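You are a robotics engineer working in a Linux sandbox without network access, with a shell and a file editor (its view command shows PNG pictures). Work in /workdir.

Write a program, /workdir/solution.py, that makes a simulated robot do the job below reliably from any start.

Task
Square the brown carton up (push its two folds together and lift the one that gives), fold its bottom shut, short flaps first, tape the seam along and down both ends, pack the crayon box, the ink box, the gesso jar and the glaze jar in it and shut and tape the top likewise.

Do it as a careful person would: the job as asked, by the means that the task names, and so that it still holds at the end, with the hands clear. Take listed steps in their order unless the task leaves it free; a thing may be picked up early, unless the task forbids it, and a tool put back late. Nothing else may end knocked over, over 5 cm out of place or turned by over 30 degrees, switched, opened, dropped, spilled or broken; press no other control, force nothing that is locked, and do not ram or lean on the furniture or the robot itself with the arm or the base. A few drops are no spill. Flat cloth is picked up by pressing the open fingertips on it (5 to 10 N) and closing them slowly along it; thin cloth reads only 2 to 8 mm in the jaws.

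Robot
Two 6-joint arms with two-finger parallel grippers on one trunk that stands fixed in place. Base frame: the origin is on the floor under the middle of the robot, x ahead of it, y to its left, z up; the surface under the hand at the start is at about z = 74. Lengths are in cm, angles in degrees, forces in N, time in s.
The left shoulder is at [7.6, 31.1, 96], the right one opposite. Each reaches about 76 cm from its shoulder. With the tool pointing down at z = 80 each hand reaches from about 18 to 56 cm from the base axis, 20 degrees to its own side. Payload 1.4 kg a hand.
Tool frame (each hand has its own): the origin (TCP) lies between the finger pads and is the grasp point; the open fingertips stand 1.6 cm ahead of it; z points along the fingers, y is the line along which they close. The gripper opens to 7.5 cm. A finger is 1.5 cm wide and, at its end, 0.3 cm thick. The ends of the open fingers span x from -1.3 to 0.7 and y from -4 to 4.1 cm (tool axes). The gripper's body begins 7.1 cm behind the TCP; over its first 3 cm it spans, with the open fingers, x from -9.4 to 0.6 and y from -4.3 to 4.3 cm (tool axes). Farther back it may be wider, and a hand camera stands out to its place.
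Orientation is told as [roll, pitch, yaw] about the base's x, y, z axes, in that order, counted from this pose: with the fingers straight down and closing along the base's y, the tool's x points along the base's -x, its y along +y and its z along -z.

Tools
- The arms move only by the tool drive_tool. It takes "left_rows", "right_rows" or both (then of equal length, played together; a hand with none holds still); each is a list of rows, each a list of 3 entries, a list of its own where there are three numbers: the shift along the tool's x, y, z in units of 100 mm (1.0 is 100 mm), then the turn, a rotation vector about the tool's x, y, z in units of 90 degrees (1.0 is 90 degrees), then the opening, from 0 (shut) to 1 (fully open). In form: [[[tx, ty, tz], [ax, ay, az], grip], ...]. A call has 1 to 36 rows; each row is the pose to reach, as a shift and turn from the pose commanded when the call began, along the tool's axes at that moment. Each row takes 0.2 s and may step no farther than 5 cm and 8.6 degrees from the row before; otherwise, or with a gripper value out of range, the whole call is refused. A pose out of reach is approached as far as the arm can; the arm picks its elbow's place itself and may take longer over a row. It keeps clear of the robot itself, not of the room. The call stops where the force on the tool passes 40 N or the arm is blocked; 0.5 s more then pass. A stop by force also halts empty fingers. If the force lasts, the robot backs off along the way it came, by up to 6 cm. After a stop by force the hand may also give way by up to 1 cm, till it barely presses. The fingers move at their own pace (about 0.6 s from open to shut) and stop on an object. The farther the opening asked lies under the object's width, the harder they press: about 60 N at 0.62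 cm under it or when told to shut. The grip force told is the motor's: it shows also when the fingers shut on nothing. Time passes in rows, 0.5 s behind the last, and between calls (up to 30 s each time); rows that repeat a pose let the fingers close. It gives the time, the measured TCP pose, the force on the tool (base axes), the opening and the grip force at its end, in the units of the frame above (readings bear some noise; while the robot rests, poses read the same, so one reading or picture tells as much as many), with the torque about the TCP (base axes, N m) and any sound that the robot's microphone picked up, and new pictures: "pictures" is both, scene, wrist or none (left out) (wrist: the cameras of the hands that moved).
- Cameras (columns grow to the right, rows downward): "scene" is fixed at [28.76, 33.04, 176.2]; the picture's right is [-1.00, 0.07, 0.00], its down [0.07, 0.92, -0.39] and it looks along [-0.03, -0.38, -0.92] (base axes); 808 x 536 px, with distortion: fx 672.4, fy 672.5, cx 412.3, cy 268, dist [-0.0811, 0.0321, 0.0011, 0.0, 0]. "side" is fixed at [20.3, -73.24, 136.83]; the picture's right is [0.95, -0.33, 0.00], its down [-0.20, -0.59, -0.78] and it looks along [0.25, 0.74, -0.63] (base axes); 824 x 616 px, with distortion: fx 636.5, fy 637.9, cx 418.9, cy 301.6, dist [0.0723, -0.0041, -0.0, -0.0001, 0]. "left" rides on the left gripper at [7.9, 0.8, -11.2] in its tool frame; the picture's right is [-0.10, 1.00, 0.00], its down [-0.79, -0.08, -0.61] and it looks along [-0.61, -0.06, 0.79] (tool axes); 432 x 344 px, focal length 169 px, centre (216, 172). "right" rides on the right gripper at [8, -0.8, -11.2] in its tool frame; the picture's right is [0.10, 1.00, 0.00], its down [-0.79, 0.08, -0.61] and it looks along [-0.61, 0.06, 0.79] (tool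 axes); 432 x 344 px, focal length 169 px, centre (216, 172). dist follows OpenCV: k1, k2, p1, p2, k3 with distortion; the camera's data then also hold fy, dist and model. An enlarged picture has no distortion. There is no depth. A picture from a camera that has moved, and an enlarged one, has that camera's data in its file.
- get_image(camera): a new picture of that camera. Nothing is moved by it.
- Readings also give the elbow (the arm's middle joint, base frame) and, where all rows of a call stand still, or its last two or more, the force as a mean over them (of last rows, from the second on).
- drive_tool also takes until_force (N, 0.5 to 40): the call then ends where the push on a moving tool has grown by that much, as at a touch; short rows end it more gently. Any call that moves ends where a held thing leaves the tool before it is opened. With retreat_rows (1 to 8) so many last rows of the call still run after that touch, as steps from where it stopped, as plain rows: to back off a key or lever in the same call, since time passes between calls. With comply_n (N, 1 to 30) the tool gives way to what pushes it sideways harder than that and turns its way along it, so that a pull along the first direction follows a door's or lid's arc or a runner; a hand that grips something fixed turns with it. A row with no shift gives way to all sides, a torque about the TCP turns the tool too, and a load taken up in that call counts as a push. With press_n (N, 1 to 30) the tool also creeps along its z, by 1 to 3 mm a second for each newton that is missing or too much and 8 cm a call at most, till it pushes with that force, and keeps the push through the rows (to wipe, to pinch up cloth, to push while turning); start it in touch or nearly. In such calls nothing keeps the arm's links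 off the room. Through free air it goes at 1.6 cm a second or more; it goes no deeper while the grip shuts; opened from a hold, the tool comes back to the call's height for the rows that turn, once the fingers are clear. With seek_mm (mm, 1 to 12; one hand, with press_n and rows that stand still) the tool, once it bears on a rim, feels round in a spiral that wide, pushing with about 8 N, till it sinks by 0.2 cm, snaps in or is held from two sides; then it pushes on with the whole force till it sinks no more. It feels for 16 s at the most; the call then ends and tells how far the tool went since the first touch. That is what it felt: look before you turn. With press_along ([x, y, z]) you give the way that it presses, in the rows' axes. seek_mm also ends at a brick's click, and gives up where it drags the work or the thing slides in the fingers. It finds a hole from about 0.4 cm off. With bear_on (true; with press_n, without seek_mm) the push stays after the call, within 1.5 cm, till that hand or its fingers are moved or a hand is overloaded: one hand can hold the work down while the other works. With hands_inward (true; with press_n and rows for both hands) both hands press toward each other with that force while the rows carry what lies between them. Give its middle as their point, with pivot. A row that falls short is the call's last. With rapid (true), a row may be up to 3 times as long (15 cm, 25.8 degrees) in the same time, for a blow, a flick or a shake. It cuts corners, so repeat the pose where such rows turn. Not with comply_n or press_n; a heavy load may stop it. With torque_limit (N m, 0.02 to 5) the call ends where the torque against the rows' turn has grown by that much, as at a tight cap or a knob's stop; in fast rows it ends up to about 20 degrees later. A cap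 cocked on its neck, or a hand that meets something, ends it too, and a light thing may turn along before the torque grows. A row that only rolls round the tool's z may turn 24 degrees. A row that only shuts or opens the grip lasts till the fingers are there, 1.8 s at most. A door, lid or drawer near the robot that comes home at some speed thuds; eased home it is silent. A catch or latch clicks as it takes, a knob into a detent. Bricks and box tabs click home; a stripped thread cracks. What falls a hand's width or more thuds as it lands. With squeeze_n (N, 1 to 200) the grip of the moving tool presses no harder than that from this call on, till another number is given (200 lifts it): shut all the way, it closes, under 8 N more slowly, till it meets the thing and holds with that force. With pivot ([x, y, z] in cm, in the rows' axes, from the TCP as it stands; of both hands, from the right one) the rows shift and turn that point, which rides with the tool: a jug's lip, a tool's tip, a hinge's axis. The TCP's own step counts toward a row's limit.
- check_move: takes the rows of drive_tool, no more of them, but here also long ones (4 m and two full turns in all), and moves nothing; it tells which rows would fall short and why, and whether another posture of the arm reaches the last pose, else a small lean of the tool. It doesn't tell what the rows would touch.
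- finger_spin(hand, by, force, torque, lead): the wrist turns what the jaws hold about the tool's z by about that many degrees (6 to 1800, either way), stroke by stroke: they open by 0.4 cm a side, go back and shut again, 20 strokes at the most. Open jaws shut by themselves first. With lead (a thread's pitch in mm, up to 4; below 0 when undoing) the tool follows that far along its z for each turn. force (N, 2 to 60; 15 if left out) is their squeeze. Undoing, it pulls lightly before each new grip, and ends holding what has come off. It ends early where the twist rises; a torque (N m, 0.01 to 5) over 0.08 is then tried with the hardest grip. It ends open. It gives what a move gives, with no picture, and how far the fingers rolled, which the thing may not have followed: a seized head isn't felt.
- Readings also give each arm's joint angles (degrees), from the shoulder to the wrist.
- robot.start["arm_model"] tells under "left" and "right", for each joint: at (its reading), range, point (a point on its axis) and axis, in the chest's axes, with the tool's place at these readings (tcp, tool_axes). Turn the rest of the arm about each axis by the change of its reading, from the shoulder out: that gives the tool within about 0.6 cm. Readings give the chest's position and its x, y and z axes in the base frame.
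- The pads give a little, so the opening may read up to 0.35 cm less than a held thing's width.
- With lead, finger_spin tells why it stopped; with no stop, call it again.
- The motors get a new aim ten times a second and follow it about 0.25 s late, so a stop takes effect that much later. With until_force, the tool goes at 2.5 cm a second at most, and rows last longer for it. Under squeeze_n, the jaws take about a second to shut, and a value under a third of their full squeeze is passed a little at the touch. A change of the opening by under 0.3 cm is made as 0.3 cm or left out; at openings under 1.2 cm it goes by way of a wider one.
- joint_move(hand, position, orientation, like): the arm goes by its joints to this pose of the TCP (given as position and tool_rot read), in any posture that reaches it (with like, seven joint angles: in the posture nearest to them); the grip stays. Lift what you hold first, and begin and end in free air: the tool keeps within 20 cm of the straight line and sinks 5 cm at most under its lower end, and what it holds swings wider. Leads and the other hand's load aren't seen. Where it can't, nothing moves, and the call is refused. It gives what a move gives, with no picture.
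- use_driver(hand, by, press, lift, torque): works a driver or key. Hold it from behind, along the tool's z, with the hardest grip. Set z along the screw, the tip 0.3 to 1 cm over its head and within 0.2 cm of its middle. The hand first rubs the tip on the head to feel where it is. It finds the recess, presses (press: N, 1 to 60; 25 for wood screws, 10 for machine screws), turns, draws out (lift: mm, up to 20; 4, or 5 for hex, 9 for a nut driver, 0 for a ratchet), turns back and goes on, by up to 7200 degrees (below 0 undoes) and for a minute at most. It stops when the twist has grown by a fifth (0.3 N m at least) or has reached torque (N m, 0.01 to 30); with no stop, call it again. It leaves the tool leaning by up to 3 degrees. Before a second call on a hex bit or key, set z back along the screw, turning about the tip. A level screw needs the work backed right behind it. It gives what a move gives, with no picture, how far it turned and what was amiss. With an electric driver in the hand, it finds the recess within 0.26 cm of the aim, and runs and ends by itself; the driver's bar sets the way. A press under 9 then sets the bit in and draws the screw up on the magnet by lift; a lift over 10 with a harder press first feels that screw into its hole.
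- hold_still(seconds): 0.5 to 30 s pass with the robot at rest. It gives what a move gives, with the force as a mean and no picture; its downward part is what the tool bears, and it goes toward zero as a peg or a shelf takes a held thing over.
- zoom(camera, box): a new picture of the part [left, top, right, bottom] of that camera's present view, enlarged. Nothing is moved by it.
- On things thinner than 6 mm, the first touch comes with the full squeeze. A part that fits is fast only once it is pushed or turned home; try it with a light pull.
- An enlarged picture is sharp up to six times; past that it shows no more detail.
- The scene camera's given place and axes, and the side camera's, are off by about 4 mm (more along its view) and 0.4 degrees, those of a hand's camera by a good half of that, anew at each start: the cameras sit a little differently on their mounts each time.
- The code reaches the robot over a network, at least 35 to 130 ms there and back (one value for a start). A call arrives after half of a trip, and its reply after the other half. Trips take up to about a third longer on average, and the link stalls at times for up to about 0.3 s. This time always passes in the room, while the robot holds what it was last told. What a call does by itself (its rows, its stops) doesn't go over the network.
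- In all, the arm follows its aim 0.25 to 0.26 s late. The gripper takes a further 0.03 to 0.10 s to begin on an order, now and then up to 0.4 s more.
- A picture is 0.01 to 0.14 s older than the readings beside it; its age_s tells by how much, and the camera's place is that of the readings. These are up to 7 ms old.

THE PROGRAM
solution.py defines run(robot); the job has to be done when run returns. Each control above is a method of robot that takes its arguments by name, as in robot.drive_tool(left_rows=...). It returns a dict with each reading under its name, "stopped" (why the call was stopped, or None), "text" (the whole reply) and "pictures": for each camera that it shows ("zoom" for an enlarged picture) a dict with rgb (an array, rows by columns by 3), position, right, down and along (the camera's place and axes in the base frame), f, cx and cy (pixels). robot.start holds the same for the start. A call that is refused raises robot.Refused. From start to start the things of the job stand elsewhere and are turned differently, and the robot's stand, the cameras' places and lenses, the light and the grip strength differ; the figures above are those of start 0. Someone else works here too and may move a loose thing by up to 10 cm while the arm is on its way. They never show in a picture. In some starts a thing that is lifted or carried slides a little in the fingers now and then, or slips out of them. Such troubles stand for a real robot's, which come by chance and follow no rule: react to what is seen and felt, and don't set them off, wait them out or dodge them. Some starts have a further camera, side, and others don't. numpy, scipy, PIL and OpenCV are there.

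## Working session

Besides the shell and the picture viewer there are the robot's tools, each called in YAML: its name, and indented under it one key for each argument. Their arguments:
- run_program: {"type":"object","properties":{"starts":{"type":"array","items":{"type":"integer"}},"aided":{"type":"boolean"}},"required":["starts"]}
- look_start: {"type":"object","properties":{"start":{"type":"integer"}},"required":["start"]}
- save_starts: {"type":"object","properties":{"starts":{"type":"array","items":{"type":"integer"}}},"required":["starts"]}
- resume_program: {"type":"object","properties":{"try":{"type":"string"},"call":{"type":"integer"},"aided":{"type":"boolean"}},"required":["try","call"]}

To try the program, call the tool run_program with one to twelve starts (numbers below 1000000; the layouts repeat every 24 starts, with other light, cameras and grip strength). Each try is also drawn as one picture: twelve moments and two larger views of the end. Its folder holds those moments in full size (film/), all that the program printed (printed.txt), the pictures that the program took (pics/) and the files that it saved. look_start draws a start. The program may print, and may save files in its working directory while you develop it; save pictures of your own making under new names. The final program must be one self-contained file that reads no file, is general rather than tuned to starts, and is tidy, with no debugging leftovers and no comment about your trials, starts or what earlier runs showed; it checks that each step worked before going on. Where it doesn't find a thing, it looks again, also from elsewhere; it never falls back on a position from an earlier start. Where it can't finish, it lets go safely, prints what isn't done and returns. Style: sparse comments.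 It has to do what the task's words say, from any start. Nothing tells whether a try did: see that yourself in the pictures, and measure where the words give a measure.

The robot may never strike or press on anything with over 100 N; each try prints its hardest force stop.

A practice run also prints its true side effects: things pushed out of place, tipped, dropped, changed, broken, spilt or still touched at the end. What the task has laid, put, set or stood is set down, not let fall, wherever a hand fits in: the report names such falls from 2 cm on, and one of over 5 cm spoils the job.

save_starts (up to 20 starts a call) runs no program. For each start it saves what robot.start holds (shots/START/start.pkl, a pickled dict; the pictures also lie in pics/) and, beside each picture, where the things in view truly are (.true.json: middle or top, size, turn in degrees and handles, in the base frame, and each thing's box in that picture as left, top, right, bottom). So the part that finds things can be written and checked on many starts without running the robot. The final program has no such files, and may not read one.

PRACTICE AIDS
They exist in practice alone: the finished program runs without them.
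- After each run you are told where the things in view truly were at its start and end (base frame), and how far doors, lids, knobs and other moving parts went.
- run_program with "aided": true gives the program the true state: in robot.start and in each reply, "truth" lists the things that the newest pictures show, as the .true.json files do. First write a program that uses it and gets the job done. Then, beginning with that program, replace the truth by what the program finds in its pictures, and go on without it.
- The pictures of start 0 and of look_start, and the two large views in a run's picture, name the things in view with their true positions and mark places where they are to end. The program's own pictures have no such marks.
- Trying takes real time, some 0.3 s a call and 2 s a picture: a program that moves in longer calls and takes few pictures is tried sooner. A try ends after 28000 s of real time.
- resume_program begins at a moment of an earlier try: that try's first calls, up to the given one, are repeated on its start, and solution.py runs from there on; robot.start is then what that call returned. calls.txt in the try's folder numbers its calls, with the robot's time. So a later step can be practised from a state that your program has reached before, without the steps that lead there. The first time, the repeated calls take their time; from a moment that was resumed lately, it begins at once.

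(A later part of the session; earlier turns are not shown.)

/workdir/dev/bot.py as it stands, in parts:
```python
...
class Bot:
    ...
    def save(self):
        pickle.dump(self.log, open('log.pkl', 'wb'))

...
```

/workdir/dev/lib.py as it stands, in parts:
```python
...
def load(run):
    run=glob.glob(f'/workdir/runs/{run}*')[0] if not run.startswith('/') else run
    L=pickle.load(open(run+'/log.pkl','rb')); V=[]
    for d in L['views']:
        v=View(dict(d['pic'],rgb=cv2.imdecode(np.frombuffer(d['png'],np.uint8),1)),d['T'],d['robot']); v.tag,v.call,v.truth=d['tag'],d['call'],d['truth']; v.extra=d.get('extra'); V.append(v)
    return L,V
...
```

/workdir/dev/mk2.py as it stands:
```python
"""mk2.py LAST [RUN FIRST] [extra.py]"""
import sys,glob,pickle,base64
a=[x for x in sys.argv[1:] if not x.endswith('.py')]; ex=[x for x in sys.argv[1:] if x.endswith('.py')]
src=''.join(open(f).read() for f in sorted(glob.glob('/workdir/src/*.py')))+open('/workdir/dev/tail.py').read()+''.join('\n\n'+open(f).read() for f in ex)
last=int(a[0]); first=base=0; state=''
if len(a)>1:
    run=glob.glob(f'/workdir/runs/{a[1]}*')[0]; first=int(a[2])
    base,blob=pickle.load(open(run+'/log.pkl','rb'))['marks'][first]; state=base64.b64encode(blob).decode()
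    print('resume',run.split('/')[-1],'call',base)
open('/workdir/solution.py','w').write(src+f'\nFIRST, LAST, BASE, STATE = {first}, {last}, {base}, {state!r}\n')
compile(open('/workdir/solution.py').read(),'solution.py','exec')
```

View /workdir/tmp/v221.png

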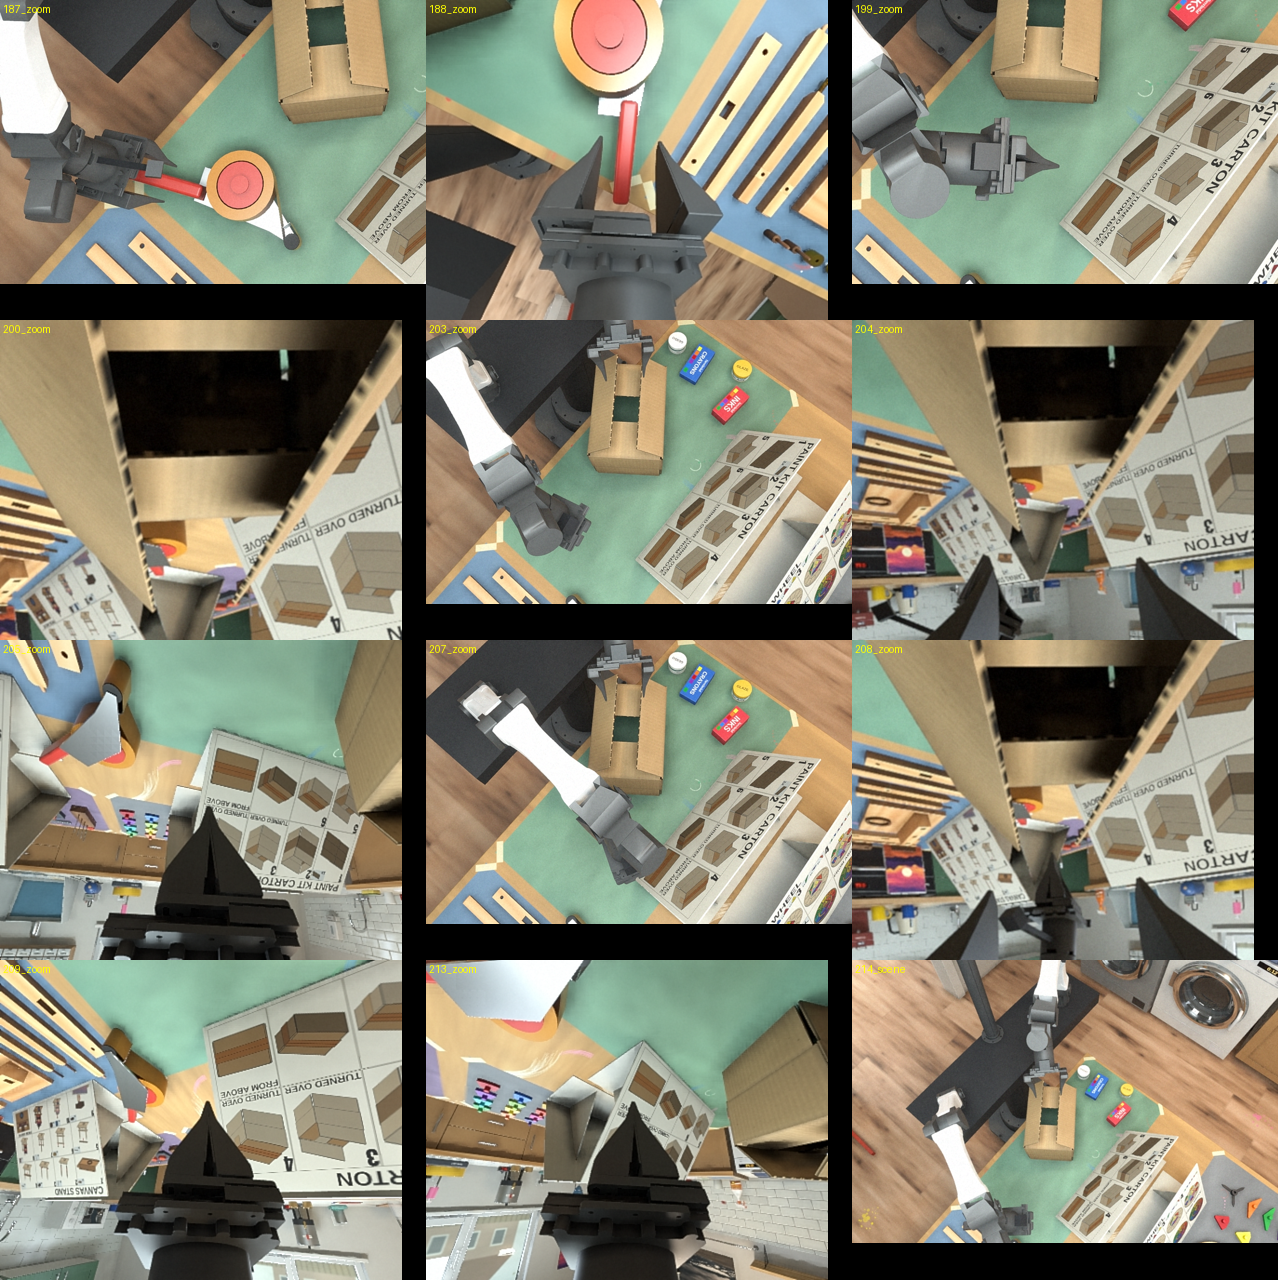

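```bash
cd /workdir; cat src/k_job.py src/j_pack.py
```

```text
# ---------------------------------------------------------------- the job

class Job(Packer):
    def insist(self, act):
        """Repeats an action that does no harm when done again, until it runs through."""
        for _ in range(2):
            try:
                return act()
            except Trouble as trouble:
                print(f'Once more: {trouble}.')
                self.withdraw()
        return act()

    def achieve(self, act, done, tries=4):
        """Repeats an action until a look shows that it has worked."""
        for _ in range(tries):
            try:
                act()
            except Trouble as trouble:
                print(f'Trying again: {trouble}.')
                self.insist(self.recover)
            if self.insist(done):
                return
        raise Trouble('it did not work in several tries')

    def square_up(self):
        def done():
            self.inspect(corner=True)
            return abs(self.carton.x[4] - 90) < 8
        self.achieve(self.square, done)

    def straighten(self):
        def done():
            self.inspect()
            return abs(self.carton.x[2]) < 15
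        self.achieve(lambda: self.turn(self.spots(self.carton.lying), False), done)

    def tip(self, spots=None):
        carton, before = self.carton, deepcopy(self.carton)

        def act():
            if abs(carton.x[2]) > 15:
                self.straighten()
            before.x = carton.x.copy()
            self.turn(spots() if spots else self.spots(not carton.lying), True)

        def done():
            views = self.look_round(carton.shape().middle, 30)
            for guess in (carton, before):
                guess.x = guess.fit(views, 11, 60)[0]
            note('tip', carton.shape().explains(views), before.shape().explains(views))
            if before.shape().explains(views) > carton.shape().explains(views):
                carton.x, carton.lying, carton.lower = before.x.copy(), before.lying, before.lower
            self.see(carton, 2, views)
            return carton.lying != before.lying
        self.achieve(act, done)

    def stand_up(self):
        self.tip(self.packing_spots)

    def short_flaps(self):
        def done():
            self.inspect(SHORT)
            return min(self.carton.x[5 + flap] for flap in SHORT) > 50
        self.achieve(self.fold_short_flaps, done)

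    def near_flap(self):
        def done():
            self.inspect(LONG)
            return self.carton.x[5 + NEAR] > 33
        self.achieve(lambda: self.fold_long_flap(NEAR), done)

    def far_flap(self):
        def done():
            self.inspect(LONG)
            return self.carton.x[5 + FAR] > 33
        self.achieve(lambda: self.fold_long_flap(FAR, self.taping_spot), done)

    def seal(self):
        self.achieve(self.tape, self.seam_taped, 8)
        self.taped = True

    def pack_next(self):
        count = len(self.loose)
        self.achieve(lambda: self.pack(self.loose[0]), lambda: len(self.loose) < count, 8)

    def return_gun(self):
        def done():
            self.see(self.gun)
            shift, turn = apart(self.gun.frame(), self.gun.frame(self.gun_home))
            return shift < 2 and turn < 10
        self.achieve(lambda: self.slide_gun(lambda: self.gun_home), done)
        self.park(*SIGN)

    def give_up(self):
        for tidy in (self.recover, self.return_gun if self.gun_home is not None else lambda: self.park(*SIGN)):
            try:
                tidy()
            except (Trouble, self.rig.robot.Refused) as trouble:
                print(f'While letting go: {trouble}.')


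STEPS = [('find the things', Job.survey), ('square the carton up', Job.square_up), ('turn its bottom up', Job.tip),
         ('fold the short bottom flaps', Job.short_flaps), ('fold the near bottom flap', Job.near_flap), ('fold the far bottom flap', Job.far_flap),
         ('tape the bottom', Job.seal), ('set the carton straight', Job.straighten), ('lay it on its side', Job.tip), ('stand it up', Job.stand_up),
         *[(f'pack the {name}', Job.pack_next) for name in SLOTS],
         ('fold the short top flaps', Job.short_flaps), ('fold the near top flap', Job.near_flap), ('fold the far top flap', Job.far_flap),
         ('tape the top', Job.seal), ('put the tape gun back', Job.return_gun)]


def run(robot):
    job = Job(robot)
    for count, (_, step) in enumerate(STEPS):
        try:
            step(job)
        except (Trouble, robot.Refused) as trouble:
            print(f'Giving up: {trouble}. Not done: {", ".join(what for what, _ in STEPS[count:])}.')
            return job.give_up()
    print('The carton is packed and taped.')


# ---------------------------------------------------------------- packing

# The middle of what the pads hold a low thing by.
PAD = np.array([-0.3, 0, 0.6])
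# For each thing its end of the carton, its row and the pitches of the hand that suit. The hand is nearly as long
# as the opening, so its pitch decides how far from the end the fingers come down.
SLOTS = {'crayon box': (1, 3.0, (25, 35, 15, 42)), 'ink box': (1, -2.8, (25, 35, 15, 42)),
         'gesso jar': (-1, 3.0, (18, 24, 12)), 'glaze jar': (-1, -3.0, (35, 39, 30))}
ENTRY = HEIGHT + FLAP + 1.7


def from_middle(pitch):
    return 1.45 + 0.15 * pitch


def grip_on(thing, heading, pitch, ahead=0.0, roll=0.0, skew=0.0):
    return level(ZERO, heading) @ tool([ahead, 0, max(1.85, thing.top - 1.1)], skew, pitch, roll, point=PAD)


def headings(thing):
    return (0, 180) if thing.spin else range(0, 360, 20)


class Packer(Taper):
    def slot(self, thing, pitch, up, row_share=1.0, back=0.0, x=None):
        """The right hand with the thing at a height over its place in the carton."""
        end, row, _ = SLOTS[thing.name]
        floor = Thing.frame(self.carton, x) @ pose(2 * BOARD * EZ)
        place = level([row * row_share, end * (from_middle(pitch) - back), up], 90 * end)
        # The hand leans off the wall; less in the near row, or the wrist's motor would land on the far flap.
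        return floor @ place @ grip_on(thing, 0, pitch, roll=(-11 if row > 0 else 3) * end * row_share)

    def packing_room(self, spot):
        x = np.r_[spot, self.table]
        slots = [self.slot(thing, SLOTS[thing.name][2][0], *where, x=x) for thing in self.loose for where in ((0, 1), (ENTRY, 0))]
        return self.merit('right', slots, [self.board()])

    def packing_spots(self):
        """Places where the right hand reaches into the carton and, if it can be, the left one its flaps."""
        def room(spot):
            rim = Thing.frame(self.carton, np.r_[spot, self.table]) @ pose((HEIGHT + BOARD) * EZ)
            return min(self.packing_room(spot), max(0.5, min(self.flap_tilt(rim, flap, [])[0] for flap in LONG)))
        return self.ranked(room, *PACKING)

    def packing_grip(self, thing, blocks, x=None):
        """The room that the best grip to pack a thing with leaves, and that grip's heading and pitch."""
        ahead = lambda pitch: (from_middle(pitch) + thing.length / 2 + 0.7 - LENGTH / 2) * (thing.length > 6)
        options = [(heading, pitch, ahead(pitch)) for pitch in SLOTS[thing.name][2] for heading in headings(thing)]
        return best(options, lambda option: self.grip_room('right', thing, grip_on(thing, *option), blocks, x), 1.5)

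    def bring_nearer(self, thing):
        """The left hand moves a thing to where the right one can take it."""
        blocks = self.neighbours(thing)
        reaches = [(0, 0, 0)] + bool(thing.spin) * list(product((0, -3), (0, 14, -14), (0, 25, -25)))
        options = [(heading, pitch, *reach) for reach in reaches for pitch in (20, 35, 5, 48) for heading in headings(thing)]
        pick = lambda: choose(options, lambda option: self.grip_room('left', thing, grip_on(thing, *option), blocks), 1, f'take the {thing.name}')
        self.grasp('left', thing, lambda: grip_on(thing, *pick()))
        # The jaws have turned the thing square to themselves.
        heading, pitch, ahead, roll, skew = pick()
        grip = grip_on(thing, heading, pitch, ahead, roll)
        thing.x[2] += skew
        self.hold('left', thing, grip)
        self.lift('left')

        def room(x):
            free = min(block.gap(carried(thing.frame(x), thing.balls)) for block in blocks) - 1
            free = min(free, self.grip_room('left', thing, grip, blocks, x)) if free > 0 else free - 2
            return min(free, self.packing_grip(thing, blocks, x)[0]) if free > 0 else free - 2

        places = sorted(product(self.front + np.arange(2, 26, 3), np.arange(-6, 26, 3)), key=lambda p: norm(np.subtract(p, (40, 4))))
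        turns = [yaw - heading for yaw in ((30, -120, 10, -100, 50, -140) if thing.spin else (-40, -80, 0))]
        places = [np.array([*p, turn, self.table]) for p in places for turn in turns]
        places = [x for x in places if self.inland(carried(thing.frame(x), thing.balls)).min() > 2.5]
        self.set_down('left', choose(places, room, 1.2, f'move the {thing.name}'))

    def pack(self, thing):
        rig, carton = self.rig, self.carton
        plan = lambda: self.packing_grip(thing, self.neighbours(thing))
        self.make_room(self.packing_room, PACKING, -0.5)
        self.see(thing)
        for least in (0.6, 0):
            if plan()[0] < least:
                self.bring_nearer(thing)

        def pick_grip():
            room, option = plan()
            if room < -0.3:
                raise Trouble(f'the {thing.name} is out of reach')
            return grip_on(thing, *option)

        self.grasp('right', thing, pick_grip)
        pitch = plan()[1][1]
        slot = lambda *where: {'right': self.slot(thing, pitch, *where)}
        self.lift('right')
        self.hover(carton, lambda: slot(ENTRY, 0, 1.5))
        self.check_hold('right')
        way = [(ENTRY, 0, 1.5), (ENTRY - 2.5, 0, 1.5), (ENTRY - 4, 0), (ENTRY - 8, 0.2), (8, 0.4), (4.5, 1), (2, 1), (0.2, 1)]
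        done = 1
        try:
            for done in range(2, len(way) + 1):
                rig.glide(slot(*way[done - 2]), slot(*way[done - 1]), cm=0.8, deg=3, rest=1)
                lag = rig.tcp('right')[2, 3] - rig.aim('right')[2, 3]
                note('down', way[done - 1], at(inv(rig.aim('right')) @ rig.tcp('right'), PAD) - PAD, lag, rig.width('right'))
                if lag > 1.3:
                    break
            if way[done - 1][0] + lag > 4.8:
                raise Trouble(f'the {thing.name} does not go into the carton')
            self.check_hold('right')
            self.let_go('right', (thing.width + 1.1) / SPAN)
        finally:
            rig.glide(*[slot(*where) for where in way[:done][::-1]], cm=1.3)
        if self.inside(thing):
            self.loose.remove(thing)
        else:
            thing.x[:2] = carton.x[:2]
            self.find_fallen(thing)
```

```bash
cd /workdir; grep -l "Giving up" runs/*/printed.txt | tr '\n' ' '; echo; grep -i "gun\|left the tool" runs/0[4-7]*/printed.txt | grep -v "^runs/070_start221" | grep -i "trying\|once more\|giving" | cut -c1-190 | head -60; ls -d runs/0[5-7]* | wc -l
```

```text
runs/070_start221/printed.txt 
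runs/070_start206/printed.txt:Trying again: a move was cut short: stopped in row 6 (right hand): the held thing left the tool; the commanded pose is now the measured one.
runs/070_start206/printed.txt:Trying again: a move was cut short: stopped in row 4 (right hand): the held thing left the tool; the commanded pose is now the measured one.
runs/070_start207/printed.txt:Trying again: a move was cut short: stopped in row 5 (right hand): the held thing left the tool; the commanded pose is now the measured one.
runs/070_start217/printed.txt:Trying again: the tape gun does not sit well in the hand.
runs/070_start217/printed.txt:Trying again: a move was cut short: stopped in row 5 (left hand): the held thing left the tool; the commanded pose is now the measured one.
runs/070_start217/printed.txt:Trying again: a move was cut short: stopped in row 11 (left hand): the held thing left the tool; the commanded pose is now the measured one.
runs/070_start217/printed.txt:Trying again: a move was cut short: stopped in row 10 (right hand): the held thing left the tool; the commanded pose is now the measured one.
90
```

```bash
cd /workdir; python3 - <<'E'
from PIL import Image, ImageDraw
import glob
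runs=[201,203,204,205,206,207,208,212,215,217,219]
W,H=420,280
im=Image.new('RGB',(W*3,H*4))
for i,n in enumerate(runs):
    f=sorted(glob.glob(f'runs/070_start{n}/film/*.png'))[-1]
    a=Image.open(f).convert('RGB'); print(n,f,a.size); a.thumbnail((W,H))
    im.paste(a,((i%3)*W,(i//3)*H)); ImageDraw.Draw(im).text(((i%3)*W+3,(i//3)*H+3),str(n),fill='yellow')
im.save('tmp/v070.png')
E
```

```text
201 runs/070_start201/film/11_1288s.png (640, 400)
203 runs/070_start203/film/11_1254s.png (640, 400)
204 runs/070_start204/film/11_1223s.png (640, 400)
205 runs/070_start205/film/11_1197s.png (640, 400)
206 runs/070_start206/film/11_1345s.png (640, 400)
207 runs/070_start207/film/11_1241s.png (640, 400)
208 runs/070_start208/film/11_1277s.png (640, 400)
212 runs/070_start212/film/11_1336s.png (640, 400)
215 runs/070_start215/film/11_1256s.png (640, 400)
217 runs/070_start217/film/11_1435s.png (640, 400)
219 runs/070_start219/film/11_1246s.png (640, 400)
```

View /workdir/tmp/v070.png

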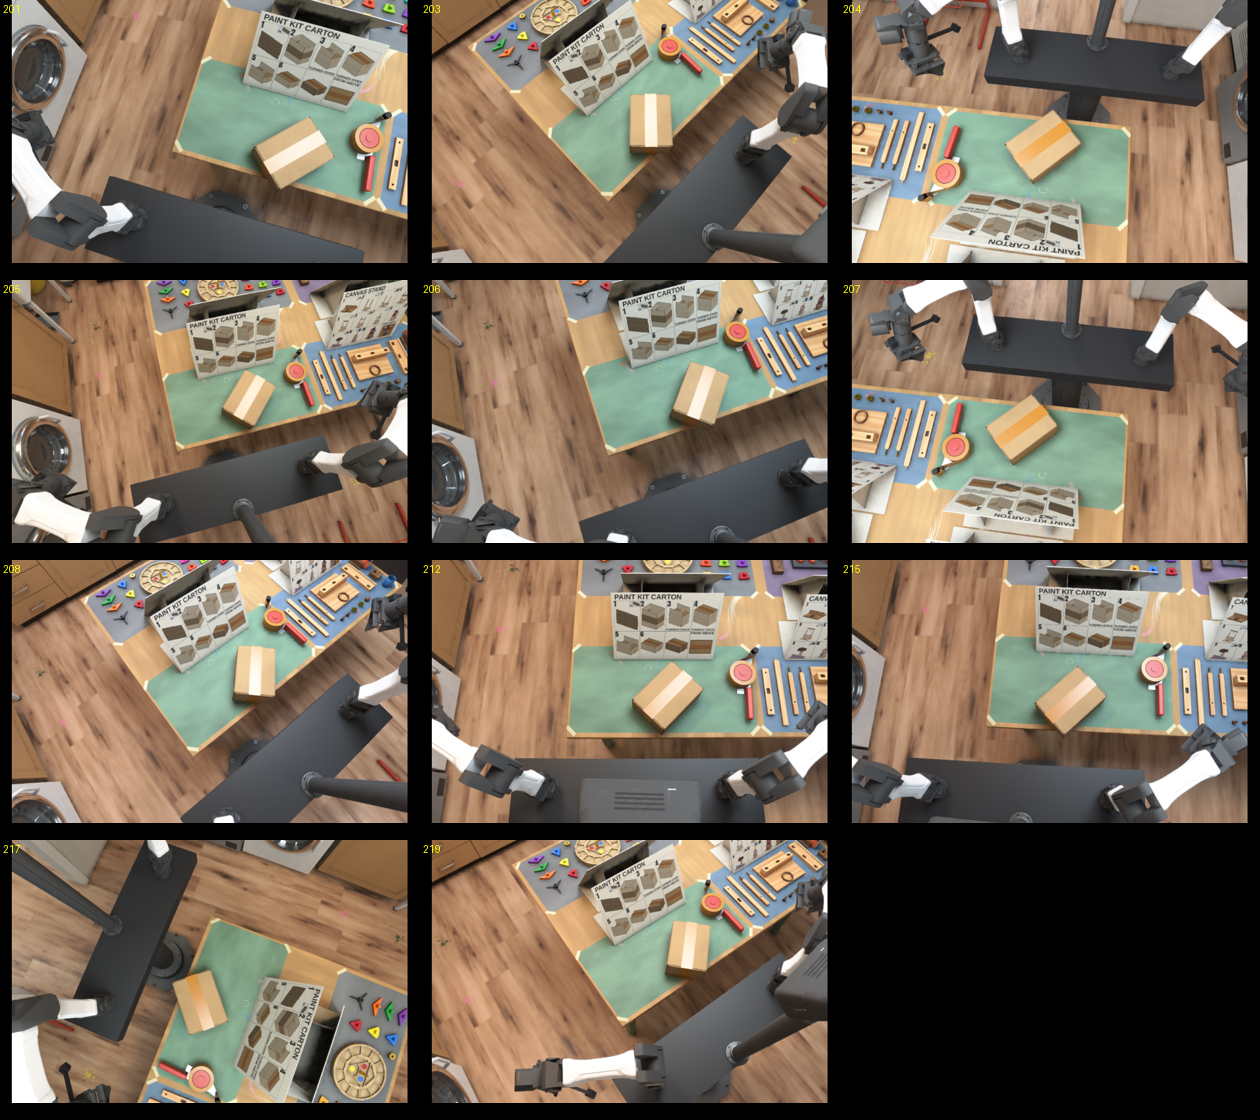

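```bash
cd /workdir; python3 - <<'E'
from PIL import Image, ImageDraw
import glob, json, numpy as np
runs=[201,203,204,205,206,207,208,212,215,217,219]
for n in runs[:3]:
    fs=sorted(glob.glob(f'runs/070_start{n}/pics/*.json'))[-12:]
    for f in fs:
        j=json.load(open(f)); print(n,f[-14:],np.round(j['position']),np.round(j['along'],2))
E
```

```text
201 /520_zoom.json [27.  2. 97.] [ 0.67 -0.74  0.03]
201 /521_zoom.json [ 21.   8. 183.] [ 0.2   0.06 -0.98]
201 /522_zoom.json [27.  2. 97.] [ 0.67 -0.74  0.03]
201 /523_zoom.json [ 48. -39.  96.] [0.65 0.73 0.21]
201 /560_zoom.json [ 21.   8. 183.] [ 0.2   0.06 -0.98]
201 /561_zoom.json [ 32.  12. 108.] [ 0.26 -0.89 -0.39]
201 /562_zoom.json [ 21. -33. 108.] [ 0.61  0.68 -0.4 ]
201 /564_zoom.json [ 44. -42. 104.] [ 0.79  0.45 -0.41]
201 /567_zoom.json [ 21.   8. 183.] [ 0.2   0.06 -0.98]
201 /568_zoom.json [ 34. -52.  92.] [ 0.58  0.61 -0.54]
201 /576_zoom.json [ 21.   8. 183.] [ 0.2   0.06 -0.98]
201 /577_zoom.json [ 34. -45.  92.] [ 0.81  0.11 -0.57]
203 /508_zoom.json [28.  1. 97.] [ 0.63 -0.78  0.  ]
203 /509_zoom.json [ 19.  17. 180.] [ 0.23 -0.23 -0.94]
203 /510_zoom.json [28.  1. 97.] [ 0.63 -0.78  0.  ]
203 /511_zoom.json [ 46. -40.  97.] [0.68 0.68 0.26]
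203 /547_zoom.json [ 19.  17. 180.] [ 0.23 -0.23 -0.94]
203 /548_zoom.json [ 33.  12. 108.] [ 0.19 -0.91 -0.38]
203 /549_zoom.json [ 19. -34. 108.] [ 0.71  0.62 -0.32]
203 /551_zoom.json [ 48. -48. 101.] [ 0.71  0.68 -0.15]
203 /555_zoom.json [ 19.  17. 180.] [ 0.23 -0.23 -0.94]
203 /556_zoom.json [ 33. -61.  92.] [ 0.7   0.52 -0.5 ]
203 /565_zoom.json [ 19.  17. 180.] [ 0.23 -0.23 -0.94]
203 /566_zoom.json [ 40. -52.  92.] [ 0.86 -0.08 -0.5 ]
204 /502_zoom.json [25. -2. 97.] [ 0.69 -0.72  0.08]
204 /503_zoom.json [ 65. -10. 173.] [-0.31 -0.04 -0.95]
204 /504_zoom.json [25. -2. 97.] [ 0.69 -0.72  0.08]
204 /505_zoom.json [ 46. -41.  97.] [0.62 0.74 0.27]
204 /543_zoom.json [ 65. -10. 173.] [-0.31 -0.04 -0.95]
204 /544_zoom.json [ 31.  10. 108.] [ 0.25 -0.9  -0.35]
204 /545_zoom.json [ 19. -35. 108.] [ 0.67  0.68 -0.31]
204 /547_zoom.json [ 49. -49. 101.] [ 0.67  0.72 -0.15]
204 /550_zoom.json [ 65. -10. 173.] [-0.31 -0.04 -0.95]
204 /551_zoom.json [ 30. -60.  92.] [ 0.77  0.4  -0.49]
204 /559_zoom.json [ 65. -10. 173.] [-0.31 -0.04 -0.95]
204 /560_zoom.json [ 32. -53.  92.] [ 0.88 -0.02 -0.48]
```

```bash
cd /workdir; cat > dev/ends.py <<'E'
import sys, glob, json, numpy as np
from PIL import Image, ImageDraw
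runs=sorted(glob.glob(f'runs/{sys.argv[1]}_start*'))
W,H=215,172
im=Image.new('RGB',(W*6,H*((len(runs)+1)//2)))
for i,r in enumerate(runs):
    fs=sorted(glob.glob(r+'/pics/*_zoom.json'))
    js=[json.load(open(f)) for f in fs]
    k=[n for n,j in enumerate(js) if j['position'][2]>103 and j['position'][2]<125 and j['along'][1]<-0.6 and j['position'][1]>0]
    if not k: continue
    k=k[-1]
    for c,f in enumerate(fs[k:k+3]):
        a=Image.open(f.replace('.json','.png')).convert('RGB').rotate(180); a.thumbnail((W,H))
        p=(((i%2)*3+c)*W,(i//2)*H); im.paste(a,p); ImageDraw.Draw(im).text((p[0]+2,p[1]+2),r.split('start')[1],fill='yellow')
im.save('tmp/ends.png')
E
python3 dev/ends.py 070
```

```text
(no output)
```

View /workdir/tmp/ends.png

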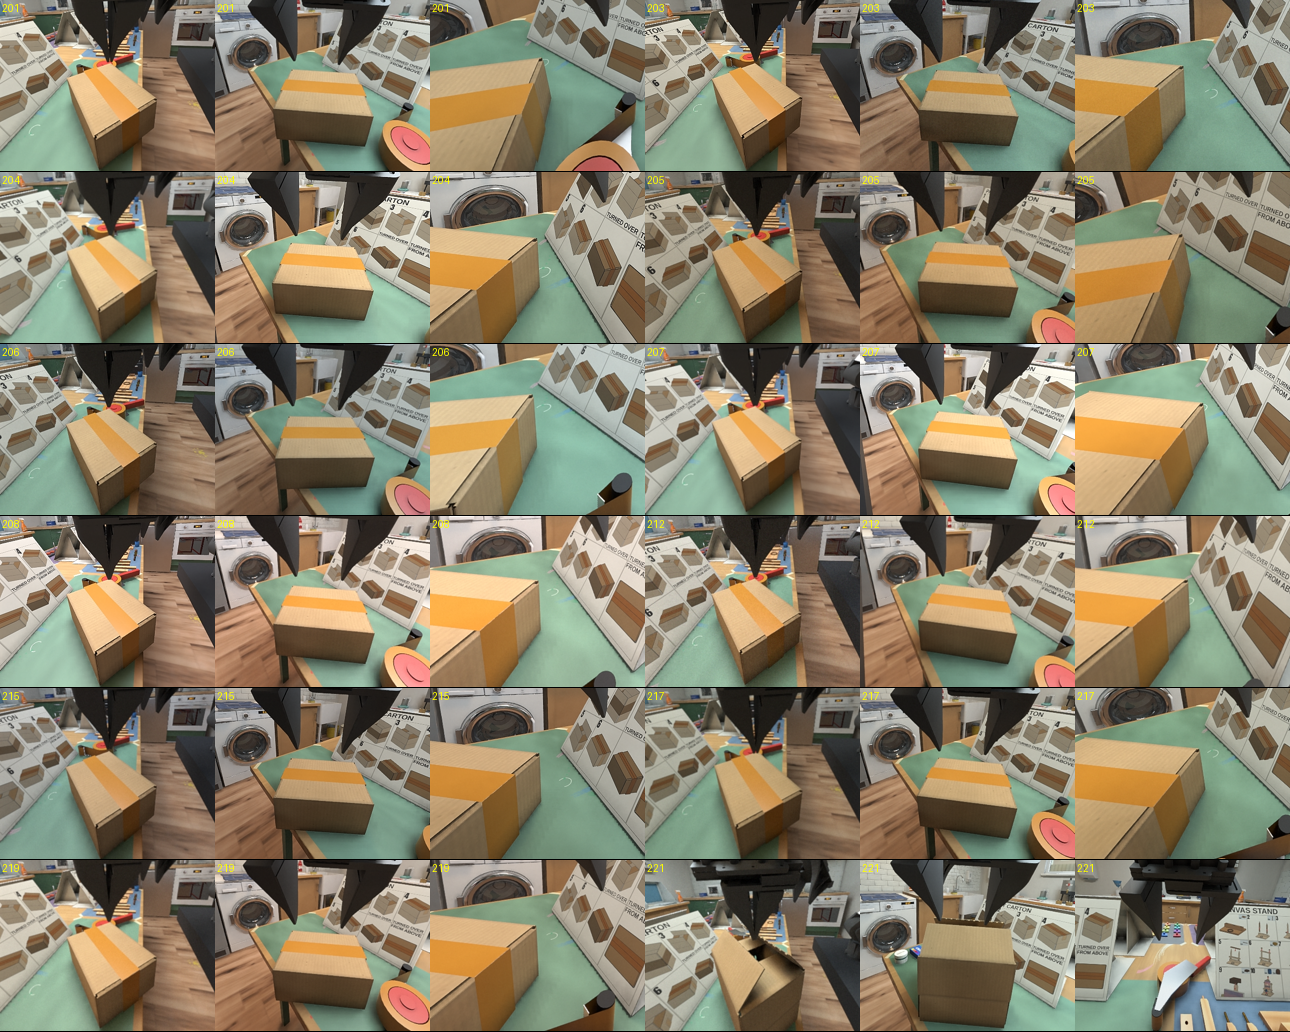

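```bash
cd /workdir; ls runs/069_start98; grep -H -i "left the tool\|slipped\|sit well" runs/0[3-6]*/notes.txt runs/0[3-6]*/printed.txt 2>/dev/null | sed 's/the commanded pose is now the measured one//; s/a move was cut short: //' | cut -c1-170 | head -70; ls -d runs/0[4-7]* | cut -c6-8 | uniq -c | tr '\n' ' '
```

```text
calls.txt
film
film.png
log.pkl
notes.txt
pics
printed.txt
solution.py
runs/044_start42/notes.txt:#62 t142 PRINT Trying again: a fingertip slipped off its fold.
runs/044_start42/notes.txt:#100 t238 PRINT Trying again: a fingertip slipped off its fold.
runs/044_start48/notes.txt:#103 t227 PRINT Trying again: a fingertip slipped off its fold.
runs/046_start56/notes.txt:#145 t253 a fingertip slipped off its fold
runs/046_start56/notes.txt:#167 t288 a fingertip slipped off its fold
runs/046_start56/notes.txt:#186 t322 a fingertip slipped off its fold
runs/046_start56/notes.txt:#208 t355 a fingertip slipped off its fold
runs/046_start56/notes.txt:#230 t388 a fingertip slipped off its fold
runs/046_start56/notes.txt:#255 t428 a fingertip slipped off its fold
runs/055_start27/notes.txt:#276 t698 STOP stopped in row 10 (right hand): the held thing left the tool; 
runs/055_start27/notes.txt:<run_path>.Trouble: stopped in row 10 (right hand): the held thing left the tool; 
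runs/056_start37/notes.txt:#460 t1105 STOP stopped in row 5 (right hand): the held thing left the tool; 
runs/056_start37/notes.txt:#460 t1105 PRINT Trying again: stopped in row 5 (right hand): the held thing left the tool; .
runs/056_start47/notes.txt:#160 t419 STOP stopped in row 5 (right hand): the held thing left the tool; 
runs/056_start47/notes.txt:#160 t419 PRINT Trying again: stopped in row 5 (right hand): the held thing left the tool; .
runs/056_start66/notes.txt:#328 t769 STOP stopped in row 10 (left hand): the held thing left the tool; 
runs/056_start66/notes.txt:#328 t769 PRINT Trying again: stopped in row 10 (left hand): the held thing left the tool; .
runs/057_start55/notes.txt:#359 t872 STOP stopped in row 13 (right hand): the held thing left the tool; 
runs/057_start55/notes.txt:#359 t872 PRINT Trying again: stopped in row 13 (right hand): the held thing left the tool; .
runs/057_start58/notes.txt:#160 t400 STOP stopped in row 5 (right hand): the held thing left the tool; 
runs/057_start58/notes.txt:#160 t400 PRINT Trying again: stopped in row 5 (right hand): the held thing left the tool; .
runs/057_start58/notes.txt:#325 t779 STOP stopped in row 14 (left hand): the held thing left the tool; 
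runs/057_start58/notes.txt:#325 t779 PRINT Trying again: stopped in row 14 (left hand): the held thing left the tool; .
runs/063_start64/notes.txt:#309 t817 STOP stopped in row 1 (left hand): the held thing left the tool; 
runs/063_start64/notes.txt:#309 t817 PRINT Trying again: stopped in row 1 (left hand): the held thing left the tool; .
runs/063_start64/notes.txt:#326 t841 STOP stopped in row 21 (left hand): the held thing left the tool; 
runs/063_start64/notes.txt:#326 t841 PRINT Trying again: stopped in row 21 (left hand): the held thing left the tool; .
runs/063_start67/notes.txt:#319 t789 STOP stopped in row 5 (right hand): the held thing left the tool; 
runs/063_start67/notes.txt:#319 t789 PRINT Trying again: stopped in row 5 (right hand): the held thing left the tool; .
runs/063_start71/notes.txt:#309 t776 STOP stopped in row 4 (right hand): the held thing left the tool; 
runs/063_start71/notes.txt:#309 t776 PRINT Trying again: stopped in row 4 (right hand): the held thing left the tool; .
runs/063_start71/notes.txt:#467 t1104 PRINT Trying again: the tape gun does not sit well in the hand.
runs/064_start75/notes.txt:#399 t925 STOP stopped in row 1 (right hand): the held thing left the tool; 
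runs/064_start75/notes.txt:#399 t925 PRINT Trying again: stopped in row 1 (right hand): the held thing left the tool; .
runs/064_start76/notes.txt:#378 t918 STOP stopped in row 4 (right hand): the held thing left the tool; 
runs/064_start76/notes.txt:#378 t918 PRINT Trying again: stopped in row 4 (right hand): the held thing left the tool; .
runs/064_start82/notes.txt:#368 t863 STOP stopped in row 5 (right hand): the held thing left the tool; 
runs/064_start82/notes.txt:#368 t863 PRINT Trying again: stopped in row 5 (right hand): the held thing left the tool; .
runs/064_start82/notes.txt:#390 t896 STOP stopped in row 13 (right hand): the held thing left the tool; 
runs/064_start82/notes.txt:#390 t896 PRINT Trying again: stopped in row 13 (right hand): the held thing left the tool; .
runs/064_start82/notes.txt:#472 t1039 STOP stopped in row 7 (right hand): the held thing left the tool; 
runs/064_start82/notes.txt:#472 t1039 PRINT Trying again: stopped in row 7 (right hand): the held thing left the tool; .
runs/064_start96/notes.txt:#308 t805 STOP stopped in row 5 (left hand): the held thing left the tool; 
runs/064_start96/notes.txt:#308 t805 PRINT Trying again: stopped in row 5 (left hand): the held thing left the tool; .
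runs/064_start96/notes.txt:#330 t842 STOP stopped in row 5 (left hand): the held thing left the tool; 
runs/064_start96/notes.txt:#330 t842 PRINT Trying again: stopped in row 5 (left hand): the held thing left the tool; .
runs/064_start96/notes.txt:#393 t959 STOP stopped in row 5 (right hand): the held thing left the tool; 
runs/064_start96/notes.txt:#393 t959 PRINT Trying again: stopped in row 5 (right hand): the held thing left the tool; .
runs/069_start102/notes.txt:#313 t858 STOP stopped in row 12 (left hand): the held thing left the tool; 
runs/069_start102/notes.txt:#313 t858 PRINT Trying again: stopped in row 12 (left hand): the held thing left the tool; .
runs/069_start106/notes.txt:#313 t799 STOP stopped in row 5 (left hand): the held thing left the tool; 
runs/069_start106/notes.txt:#313 t799 PRINT Trying again: stopped in row 5 (left hand): the held thing left the tool; .
runs/069_start106/notes.txt:#379 t914 STOP stopped in row 1 (right hand): the held thing left the tool; 
runs/069_start106/notes.txt:#379 t914 PRINT Trying again: stopped in row 1 (right hand): the held thing left the tool; .
runs/069_start113/notes.txt:#161 t435 STOP stopped in row 5 (right hand): the held thing left the tool; 
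runs/069_start113/notes.txt:#161 t435 PRINT Trying again: stopped in row 5 (right hand): the held thing left the tool; .
runs/069_start113/notes.txt:#326 t848 STOP stopped in row 5 (right hand): the held thing left the tool; 
runs/069_start113/notes.txt:#326 t848 PRINT Trying again: stopped in row 5 (right hand): the held thing left the tool; .
runs/069_start113/notes.txt:#346 t880 STOP stopped in row 5 (right hand): the held thing left the tool; 
runs/069_start113/notes.txt:#346 t880 PRINT Trying again: stopped in row 5 (right hand): the held thing left the tool; .
runs/069_start113/notes.txt:#423 t1017 STOP stopped in row 4 (left hand): the held thing left the tool; 
runs/069_start113/notes.txt:#423 t1017 PRINT Trying again: stopped in row 4 (left hand): the held thing left the tool; .
runs/069_start115/notes.txt:#163 t438 STOP stopped in row 5 (right hand): the held thing left the tool; 
runs/069_start115/notes.txt:#163 t438 PRINT Trying again: stopped in row 5 (right hand): the held thing left the tool; .
runs/069_start115/notes.txt:#480 t1220 PRINT Trying again: the tape gun does not sit well in the hand.
runs/069_start117/notes.txt:#326 t831 STOP stopped in row 4 (right hand): the held thing left the tool; 
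runs/069_start117/notes.txt:#326 t831 PRINT Trying again: stopped in row 4 (right hand): the held thing left the tool; .
runs/041_start15/printed.txt:STOPPED 156 stopped in row 4 (right hand): the held thing left the tool; the commanded  []
runs/055_start27/printed.txt:FAILED 10 Trouble('stopped in row 10 (right hand): the held thing left the tool; ')
      1 040       1 041       3 042      12 043       3 044       1 045       1 046       4 047       1 048       1 049       3 050       1 051       1 052       1 053       1 054       2 055      12 056      12 057       1 058       1 059       1 060       1 061       1 062      12 063      12 064       1 065       1 066       1 067       1 068      12 069      12 070 
```

```bash
cd /workdir; cp solution.py tmp/final_070.py; cp -r src tmp/src_bak7; python3 dev/mk2.py 18
```

```text
(no output)
```

run_program:
  starts: [312,314,316,318,319,320,322,329,330,331,333,334]

```text
start 312: the program ran to its end; ended at 1362 s after 566 calls; force stops 0; side effects: none; picture: runs/071_start312/film.png
truly, at the start (base frame, cm): crayon box middle [38.8, 12.9, 75.2], turned -56.0 degrees; brown carton inside top [32.4, -8.2, 82.3], turned -101.0 degrees; ink box middle [49.2, 12.9, 75.8], turned -81.0 degrees; gesso jar middle [27.9, 9.6, 76.0], turned -103.0 degrees; glaze jar middle [28.5, 17.4, 76.0], turned -85.0 degrees; brown carton left bottom flap middle [28.7, -4.4, 74.8], turned to 0.0 degrees (shut 90.0, open 0.0); brown carton front bottom flap middle [27.8, -7.3, 74.2], turned to 0.0 degrees (shut 90.0, open 0.0); brown carton left wall middle [37.3, -6.0, 74.8], turned to 2.0 degrees (shut 90.0, open 0.0); brown carton back bottom flap middle [24.9, -23.0, 75.1], turned to 0.0 degrees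 (shut 90.0, open 0.0); brown carton back wall middle [33.8, -24.7, 75.1], turned to 178.0 degrees (shut 90.0, open 0.0); brown carton right bottom flap middle [24.7, -26.0, 74.5], turned to -0.0 degrees (shut 90.0, open 0.0); brown carton right wall middle [33.3, -27.7, 74.5], turned to 2.0 degrees (shut 90.0, open 0.0); brown carton left top flap middle [45.9, -7.6, 74.8], turned to 0.0 degrees (shut 90.0, open 0.0); brown carton front top flap middle [45.8, -10.7, 74.2], turned to 0.0 degrees (shut 90.0, open 0.0); brown carton back top flap middle [42.8, -26.4, 75.1], turned to 0.0 degrees (shut 90.0, open 0.0); brown carton right top flap middle [41.9, -29.3, 74.5], turned to -0.0 degrees (shut 90.0, open 0.0)
truly, at the end (base frame, cm): brown carton middle [45.0, -14.6, 79.2], turned -55.0 degrees; crayon box middle [38.0, -13.3, 75.9], turned -60.0 degrees; brown carton inside top [38.3, -19.3, 74.8], turned -55.0 degrees; ink box middle [32.6, -16.4, 76.5], turned -54.0 degrees; gesso jar middle [42.7, -19.5, 76.7], turned 125.0 degrees; glaze jar middle [39.5, -26.0, 76.7], turned 138.0 degrees; easel top rail middle [40.0, -59.5, 74.7], turned 0.0 degrees; easel mast middle [40.4, -65.0, 74.6], turned -90.0 degrees; easel upright middle [40.5, -70.0, 74.7], turned -90.0 degrees; ledge peg middle [27.5, -79.0, 75.8], turned -90.0 degrees; easel upright middle [40.5, -75.0, 74.7], turned -90.0 degrees; red tape gun middle [47.3, -47.0, 76.9], turned -4.0 degrees; ledge peg middle [27.5, -83.5, 75.8], turned -90.0 degrees; brown carton back wall middle [31.6, -24.0, 79.2], turned to 90.2 degrees (shut 90.0, open 0.0); brown carton back top flap middle [34.9, -21.7, 84.3], turned to 90.1 degrees (shut 90.0, open 0.0); brown carton right top flap middle [42.3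, -25.1, 83.9], turned to 90.0 degrees (shut 90.0, open 0.0)
truly, parts that move: brown carton left bottom flap turns from 90 (shut) to 0 (open) degrees: 0 at the start, 0 to 122 on the way, 89.7 at the end; brown carton front bottom flap turns from 90 (shut) to 0 (open) degrees: 0 at the start, -0.5 to 90.3 on the way, 90 at the end; brown carton left wall turns from 90 (shut) to 0 (open) degrees: 2 at the start, 2 to 135 on the way, 89.8 at the end; brown carton back bottom flap turns from 90 (shut) to 0 (open) degrees: 0 at the start, -1.1 to 90.3 on the way, 90 at the end; brown carton back wall turns from 90 (shut) to 0 (open) degrees: 178 at the start, 45 to 178 on the way, 90.2 at the end; brown carton right bottom flap turns from 90 (shut) to 0 (open) degrees: -0 at the start, -0 to 117.6 on the way, 89.7 at the end; brown carton right wall turns from 90 (shut) to 0 (open) degrees: 2 at the start, 2 to 135 on the way, 89.8 at the end; brown carton left top flap turns from 90 (shut) to 0 (open) degrees: 0 at the start, -1.7 to 115.1 on the way, 90 at the end
ok 566 1361 2139

start 314: the program ran to its end; ended at 1279 s after 525 calls; force stops 0; side effects: none; picture: runs/071_start314/film.png
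truly, at the start (base frame, cm): brown carton middle [44.9, -11.6, 74.2], turned -80.0 degrees; crayon box middle [56.3, 12.7, 75.2], turned -86.0 degrees; brown carton inside top [40.6, -12.4, 82.3], turned -80.0 degrees; ink box middle [65.9, 11.0, 75.8], turned -129.0 degrees; gesso jar middle [47.1, 7.7, 76.0], turned -53.0 degrees; glaze jar middle [40.6, 17.0, 76.0], turned 91.0 degrees; brown carton left bottom flap middle [35.8, -10.2, 74.8], turned to 0.0 degrees (shut 90.0, open 0.0); brown carton front bottom flap middle [36.0, -13.2, 74.2], turned to 0.0 degrees (shut 90.0, open 0.0); brown carton back bottom flap middle [38.9, -29.0, 75.1], turned to 0.0 degrees (shut 90.0, open 0.0); brown carton left wall middle [44.4, -8.6, 74.8], turned to 2.0 degrees (shut 90.0, open 0.0); brown carton right bottom flap middle [39.8, -31.8, 74.5], turned to -0.0 degrees (shut 90.0, open 0.0); brown carton back wall middle [47.8, -27.3, 75.1], turned to 178.0 degrees (shut 90.0, open 0.0); brown carton right wall middle [48.4, -30.3, 74.5], turned to 2.0 degrees (shut 90.0, open 0.0); brown carton left top flap middle [53.0, -7.0, 74.8], turned to 0.0 degrees (shut 90.0, open 0.0); brown carton front top flap middle [53.9, -9.9, 74.2], turned to 0.0 degrees (shut 90.0, open 0.0); brown carton back top flap middle [56.8, -25.6, 75.1], turned to 0.0 degrees (shut 90.0, open 0.0)
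truly, at the end (base frame, cm): brown carton middle [51.6, -11.3, 79.2], turned -47.0 degrees; crayon box middle [44.7, -10.6, 75.9], turned 131.0 degrees; brown carton inside top [45.6, -16.9, 74.8], turned -47.0 degrees; ink box middle [39.5, -14.7, 76.5], turned -42.0 degrees; gesso jar middle [51.8, -17.4, 76.7], turned -117.0 degrees; glaze jar middle [47.7, -23.6, 76.7], turned 24.0 degrees; ledge peg middle [42.5, -79.0, 75.8], turned -90.0 degrees; easel top rail middle [55.0, -59.5, 74.7], turned 0.0 degrees; brown carton back wall middle [39.7, -22.6, 79.2], turned to 90.3 degrees (shut 90.0, open 0.0); easel mast middle [55.4, -65.0, 74.6], turned -90.0 degrees; easel upright middle [55.5, -70.0, 74.7], turned -90.0 degrees; brown carton back top flap middle [42.6, -19.8, 84.3], turned to 90.1 degrees (shut 90.0, open 0.0); red tape gun middle [56.4, -47.0, 76.9], turned 4.0 degrees
truly, parts that move: brown carton left bottom flap turns from 90 (shut) to 0 (open) degrees: 0 at the start, 0 to 115.8 on the way, 89.7 at the end; brown carton front bottom flap turns from 90 (shut) to 0 (open) degrees: 0 at the start, -1 to 90.3 on the way, 90 at the end; brown carton back bottom flap turns from 90 (shut) to 0 (open) degrees: 0 at the start, -1 to 90.3 on the way, 90 at the end; brown carton left wall turns from 90 (shut) to 0 (open) degrees: 2 at the start, 2 to 135 on the way, 89.7 at the end; brown carton right bottom flap turns from 90 (shut) to 0 (open) degrees: -0 at the start, -0 to 117.6 on the way, 89.7 at the end; brown carton back wall turns from 90 (shut) to 0 (open) degrees: 178 at the start, 45 to 178 on the way, 90.3 at the end; brown carton right wall turns from 90 (shut) to 0 (open) degrees: 2 at the start, 2 to 135 on the way, 89.7 at the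 end; brown carton left top flap turns from 90 (shut) to 0 (open) degrees: 0 at the start, -1.5 to 115.6 on the way, 89.9 at the end
ok 525 1278 2077

start 316: the program ran to its end; ended at 1266 s after 520 calls; force stops 0; side effects: none; picture: runs/071_start316/film.png
truly, at the start (base frame, cm): crayon box middle [54.2, 19.1, 75.2], turned -78.0 degrees; brown carton inside top [46.9, -4.6, 82.3], turned -87.0 degrees; ink box middle [69.9, 18.2, 75.8], turned -54.0 degrees; gesso jar middle [43.4, 14.7, 76.0], turned 145.0 degrees; glaze jar middle [42.1, 23.8, 76.0], turned -56.0 degrees; brown carton front bottom flap middle [42.2, -4.8, 74.2], turned to 0.0 degrees (shut 90.0, open 0.0); brown carton left bottom flap middle [42.4, -1.8, 74.8], turned to 0.0 degrees (shut 90.0, open 0.0); brown carton back bottom flap middle [43.1, -20.8, 75.1], turned to 0.0 degrees (shut 90.0, open 0.0); brown carton right bottom flap middle [43.7, -23.8, 74.5], turned to -0.0 degrees (shut 90.0, open 0.0); brown carton left wall middle [51.2, -1.3, 74.8], turned to 2.0 degrees (shut 90.0, open 0.0); brown carton back wall middle [52.2, -20.3, 75.1], turned to 178.0 degrees (shut 90.0, open 0.0); brown carton right wall middle [52.4, -23.3, 74.5], turned to 2.0 degrees (shut 90.0, open 0.0); brown carton left top flap middle [59.9, -0.8, 74.8], turned to 0.0 degrees (shut 90.0, open 0.0); brown carton front top flap middle [60.5, -3.8, 74.2], turned to 0.0 degrees (shut 90.0, open 0.0); brown carton back top flap middle [61.4, -19.8, 75.1], turned to 0.0 degrees (shut 90.0, open 0.0); brown carton right top flap middle [61.1, -22.8, 74.5], turned to -0.0 degrees (shut 90.0, open 0.0)
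truly, at the end (base frame, cm): brown carton middle [51.4, -5.8, 79.2], turned -40.0 degrees; crayon box middle [44.6, -6.6, 75.9], turned 137.0 degrees; brown carton inside top [46.1, -12.0, 74.8], turned -40.0 degrees; ink box middle [40.0, -10.5, 76.5], turned 141.0 degrees; gesso jar middle [52.0, -12.1, 76.7], turned 51.0 degrees; glaze jar middle [49.7, -19.0, 76.7], turned -158.0 degrees; ledge peg middle [42.5, -74.0, 75.8], turned -90.0 degrees; ledge peg middle [42.5, -78.5, 75.8], turned -90.0 degrees; easel top rail middle [55.0, -54.5, 74.7], turned 0.0 degrees; easel mast middle [55.4, -60.0, 74.6], turned -90.0 degrees; easel upright middle [55.5, -65.0, 74.7], turned -90.0 degrees; easel upright middle [55.5, -70.0, 74.7], turned -90.0 degrees
truly, parts that move: brown carton front bottom flap turns from 90 (shut) to 0 (open) degrees: 0 at the start, -1.8 to 90.3 on the way, 90 at the end; brown carton left bottom flap turns from 90 (shut) to 0 (open) degrees: 0 at the start, 0 to 115.2 on the way, 89.7 at the end; brown carton back bottom flap turns from 90 (shut) to 0 (open) degrees: 0 at the start, -4.3 to 90.3 on the way, 90 at the end; brown carton right bottom flap turns from 90 (shut) to 0 (open) degrees: -0 at the start, -0 to 123 on the way, 89.7 at the end; brown carton left wall turns from 90 (shut) to 0 (open) degrees: 2 at the start, 2 to 135 on the way, 89.8 at the end; brown carton back wall turns from 90 (shut) to 0 (open) degrees: 178 at the start, 45 to 178 on the way, 90.2 at the end; brown carton right wall turns from 90 (shut) to 0 (open) degrees: 2 at the start, 2 to 135 on the way, 89.8 at the end; brown carton left top flap turns from 90 (shut) to 0 (open) degrees: 0 at the start, -1.5 to 115.1 on the way, 90 at the end
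ok 520 1265 2118

start 318: the program ran to its end; ended at 930 s after 443 calls; force stops 0; side effects: none; picture: runs/071_start318/film.png
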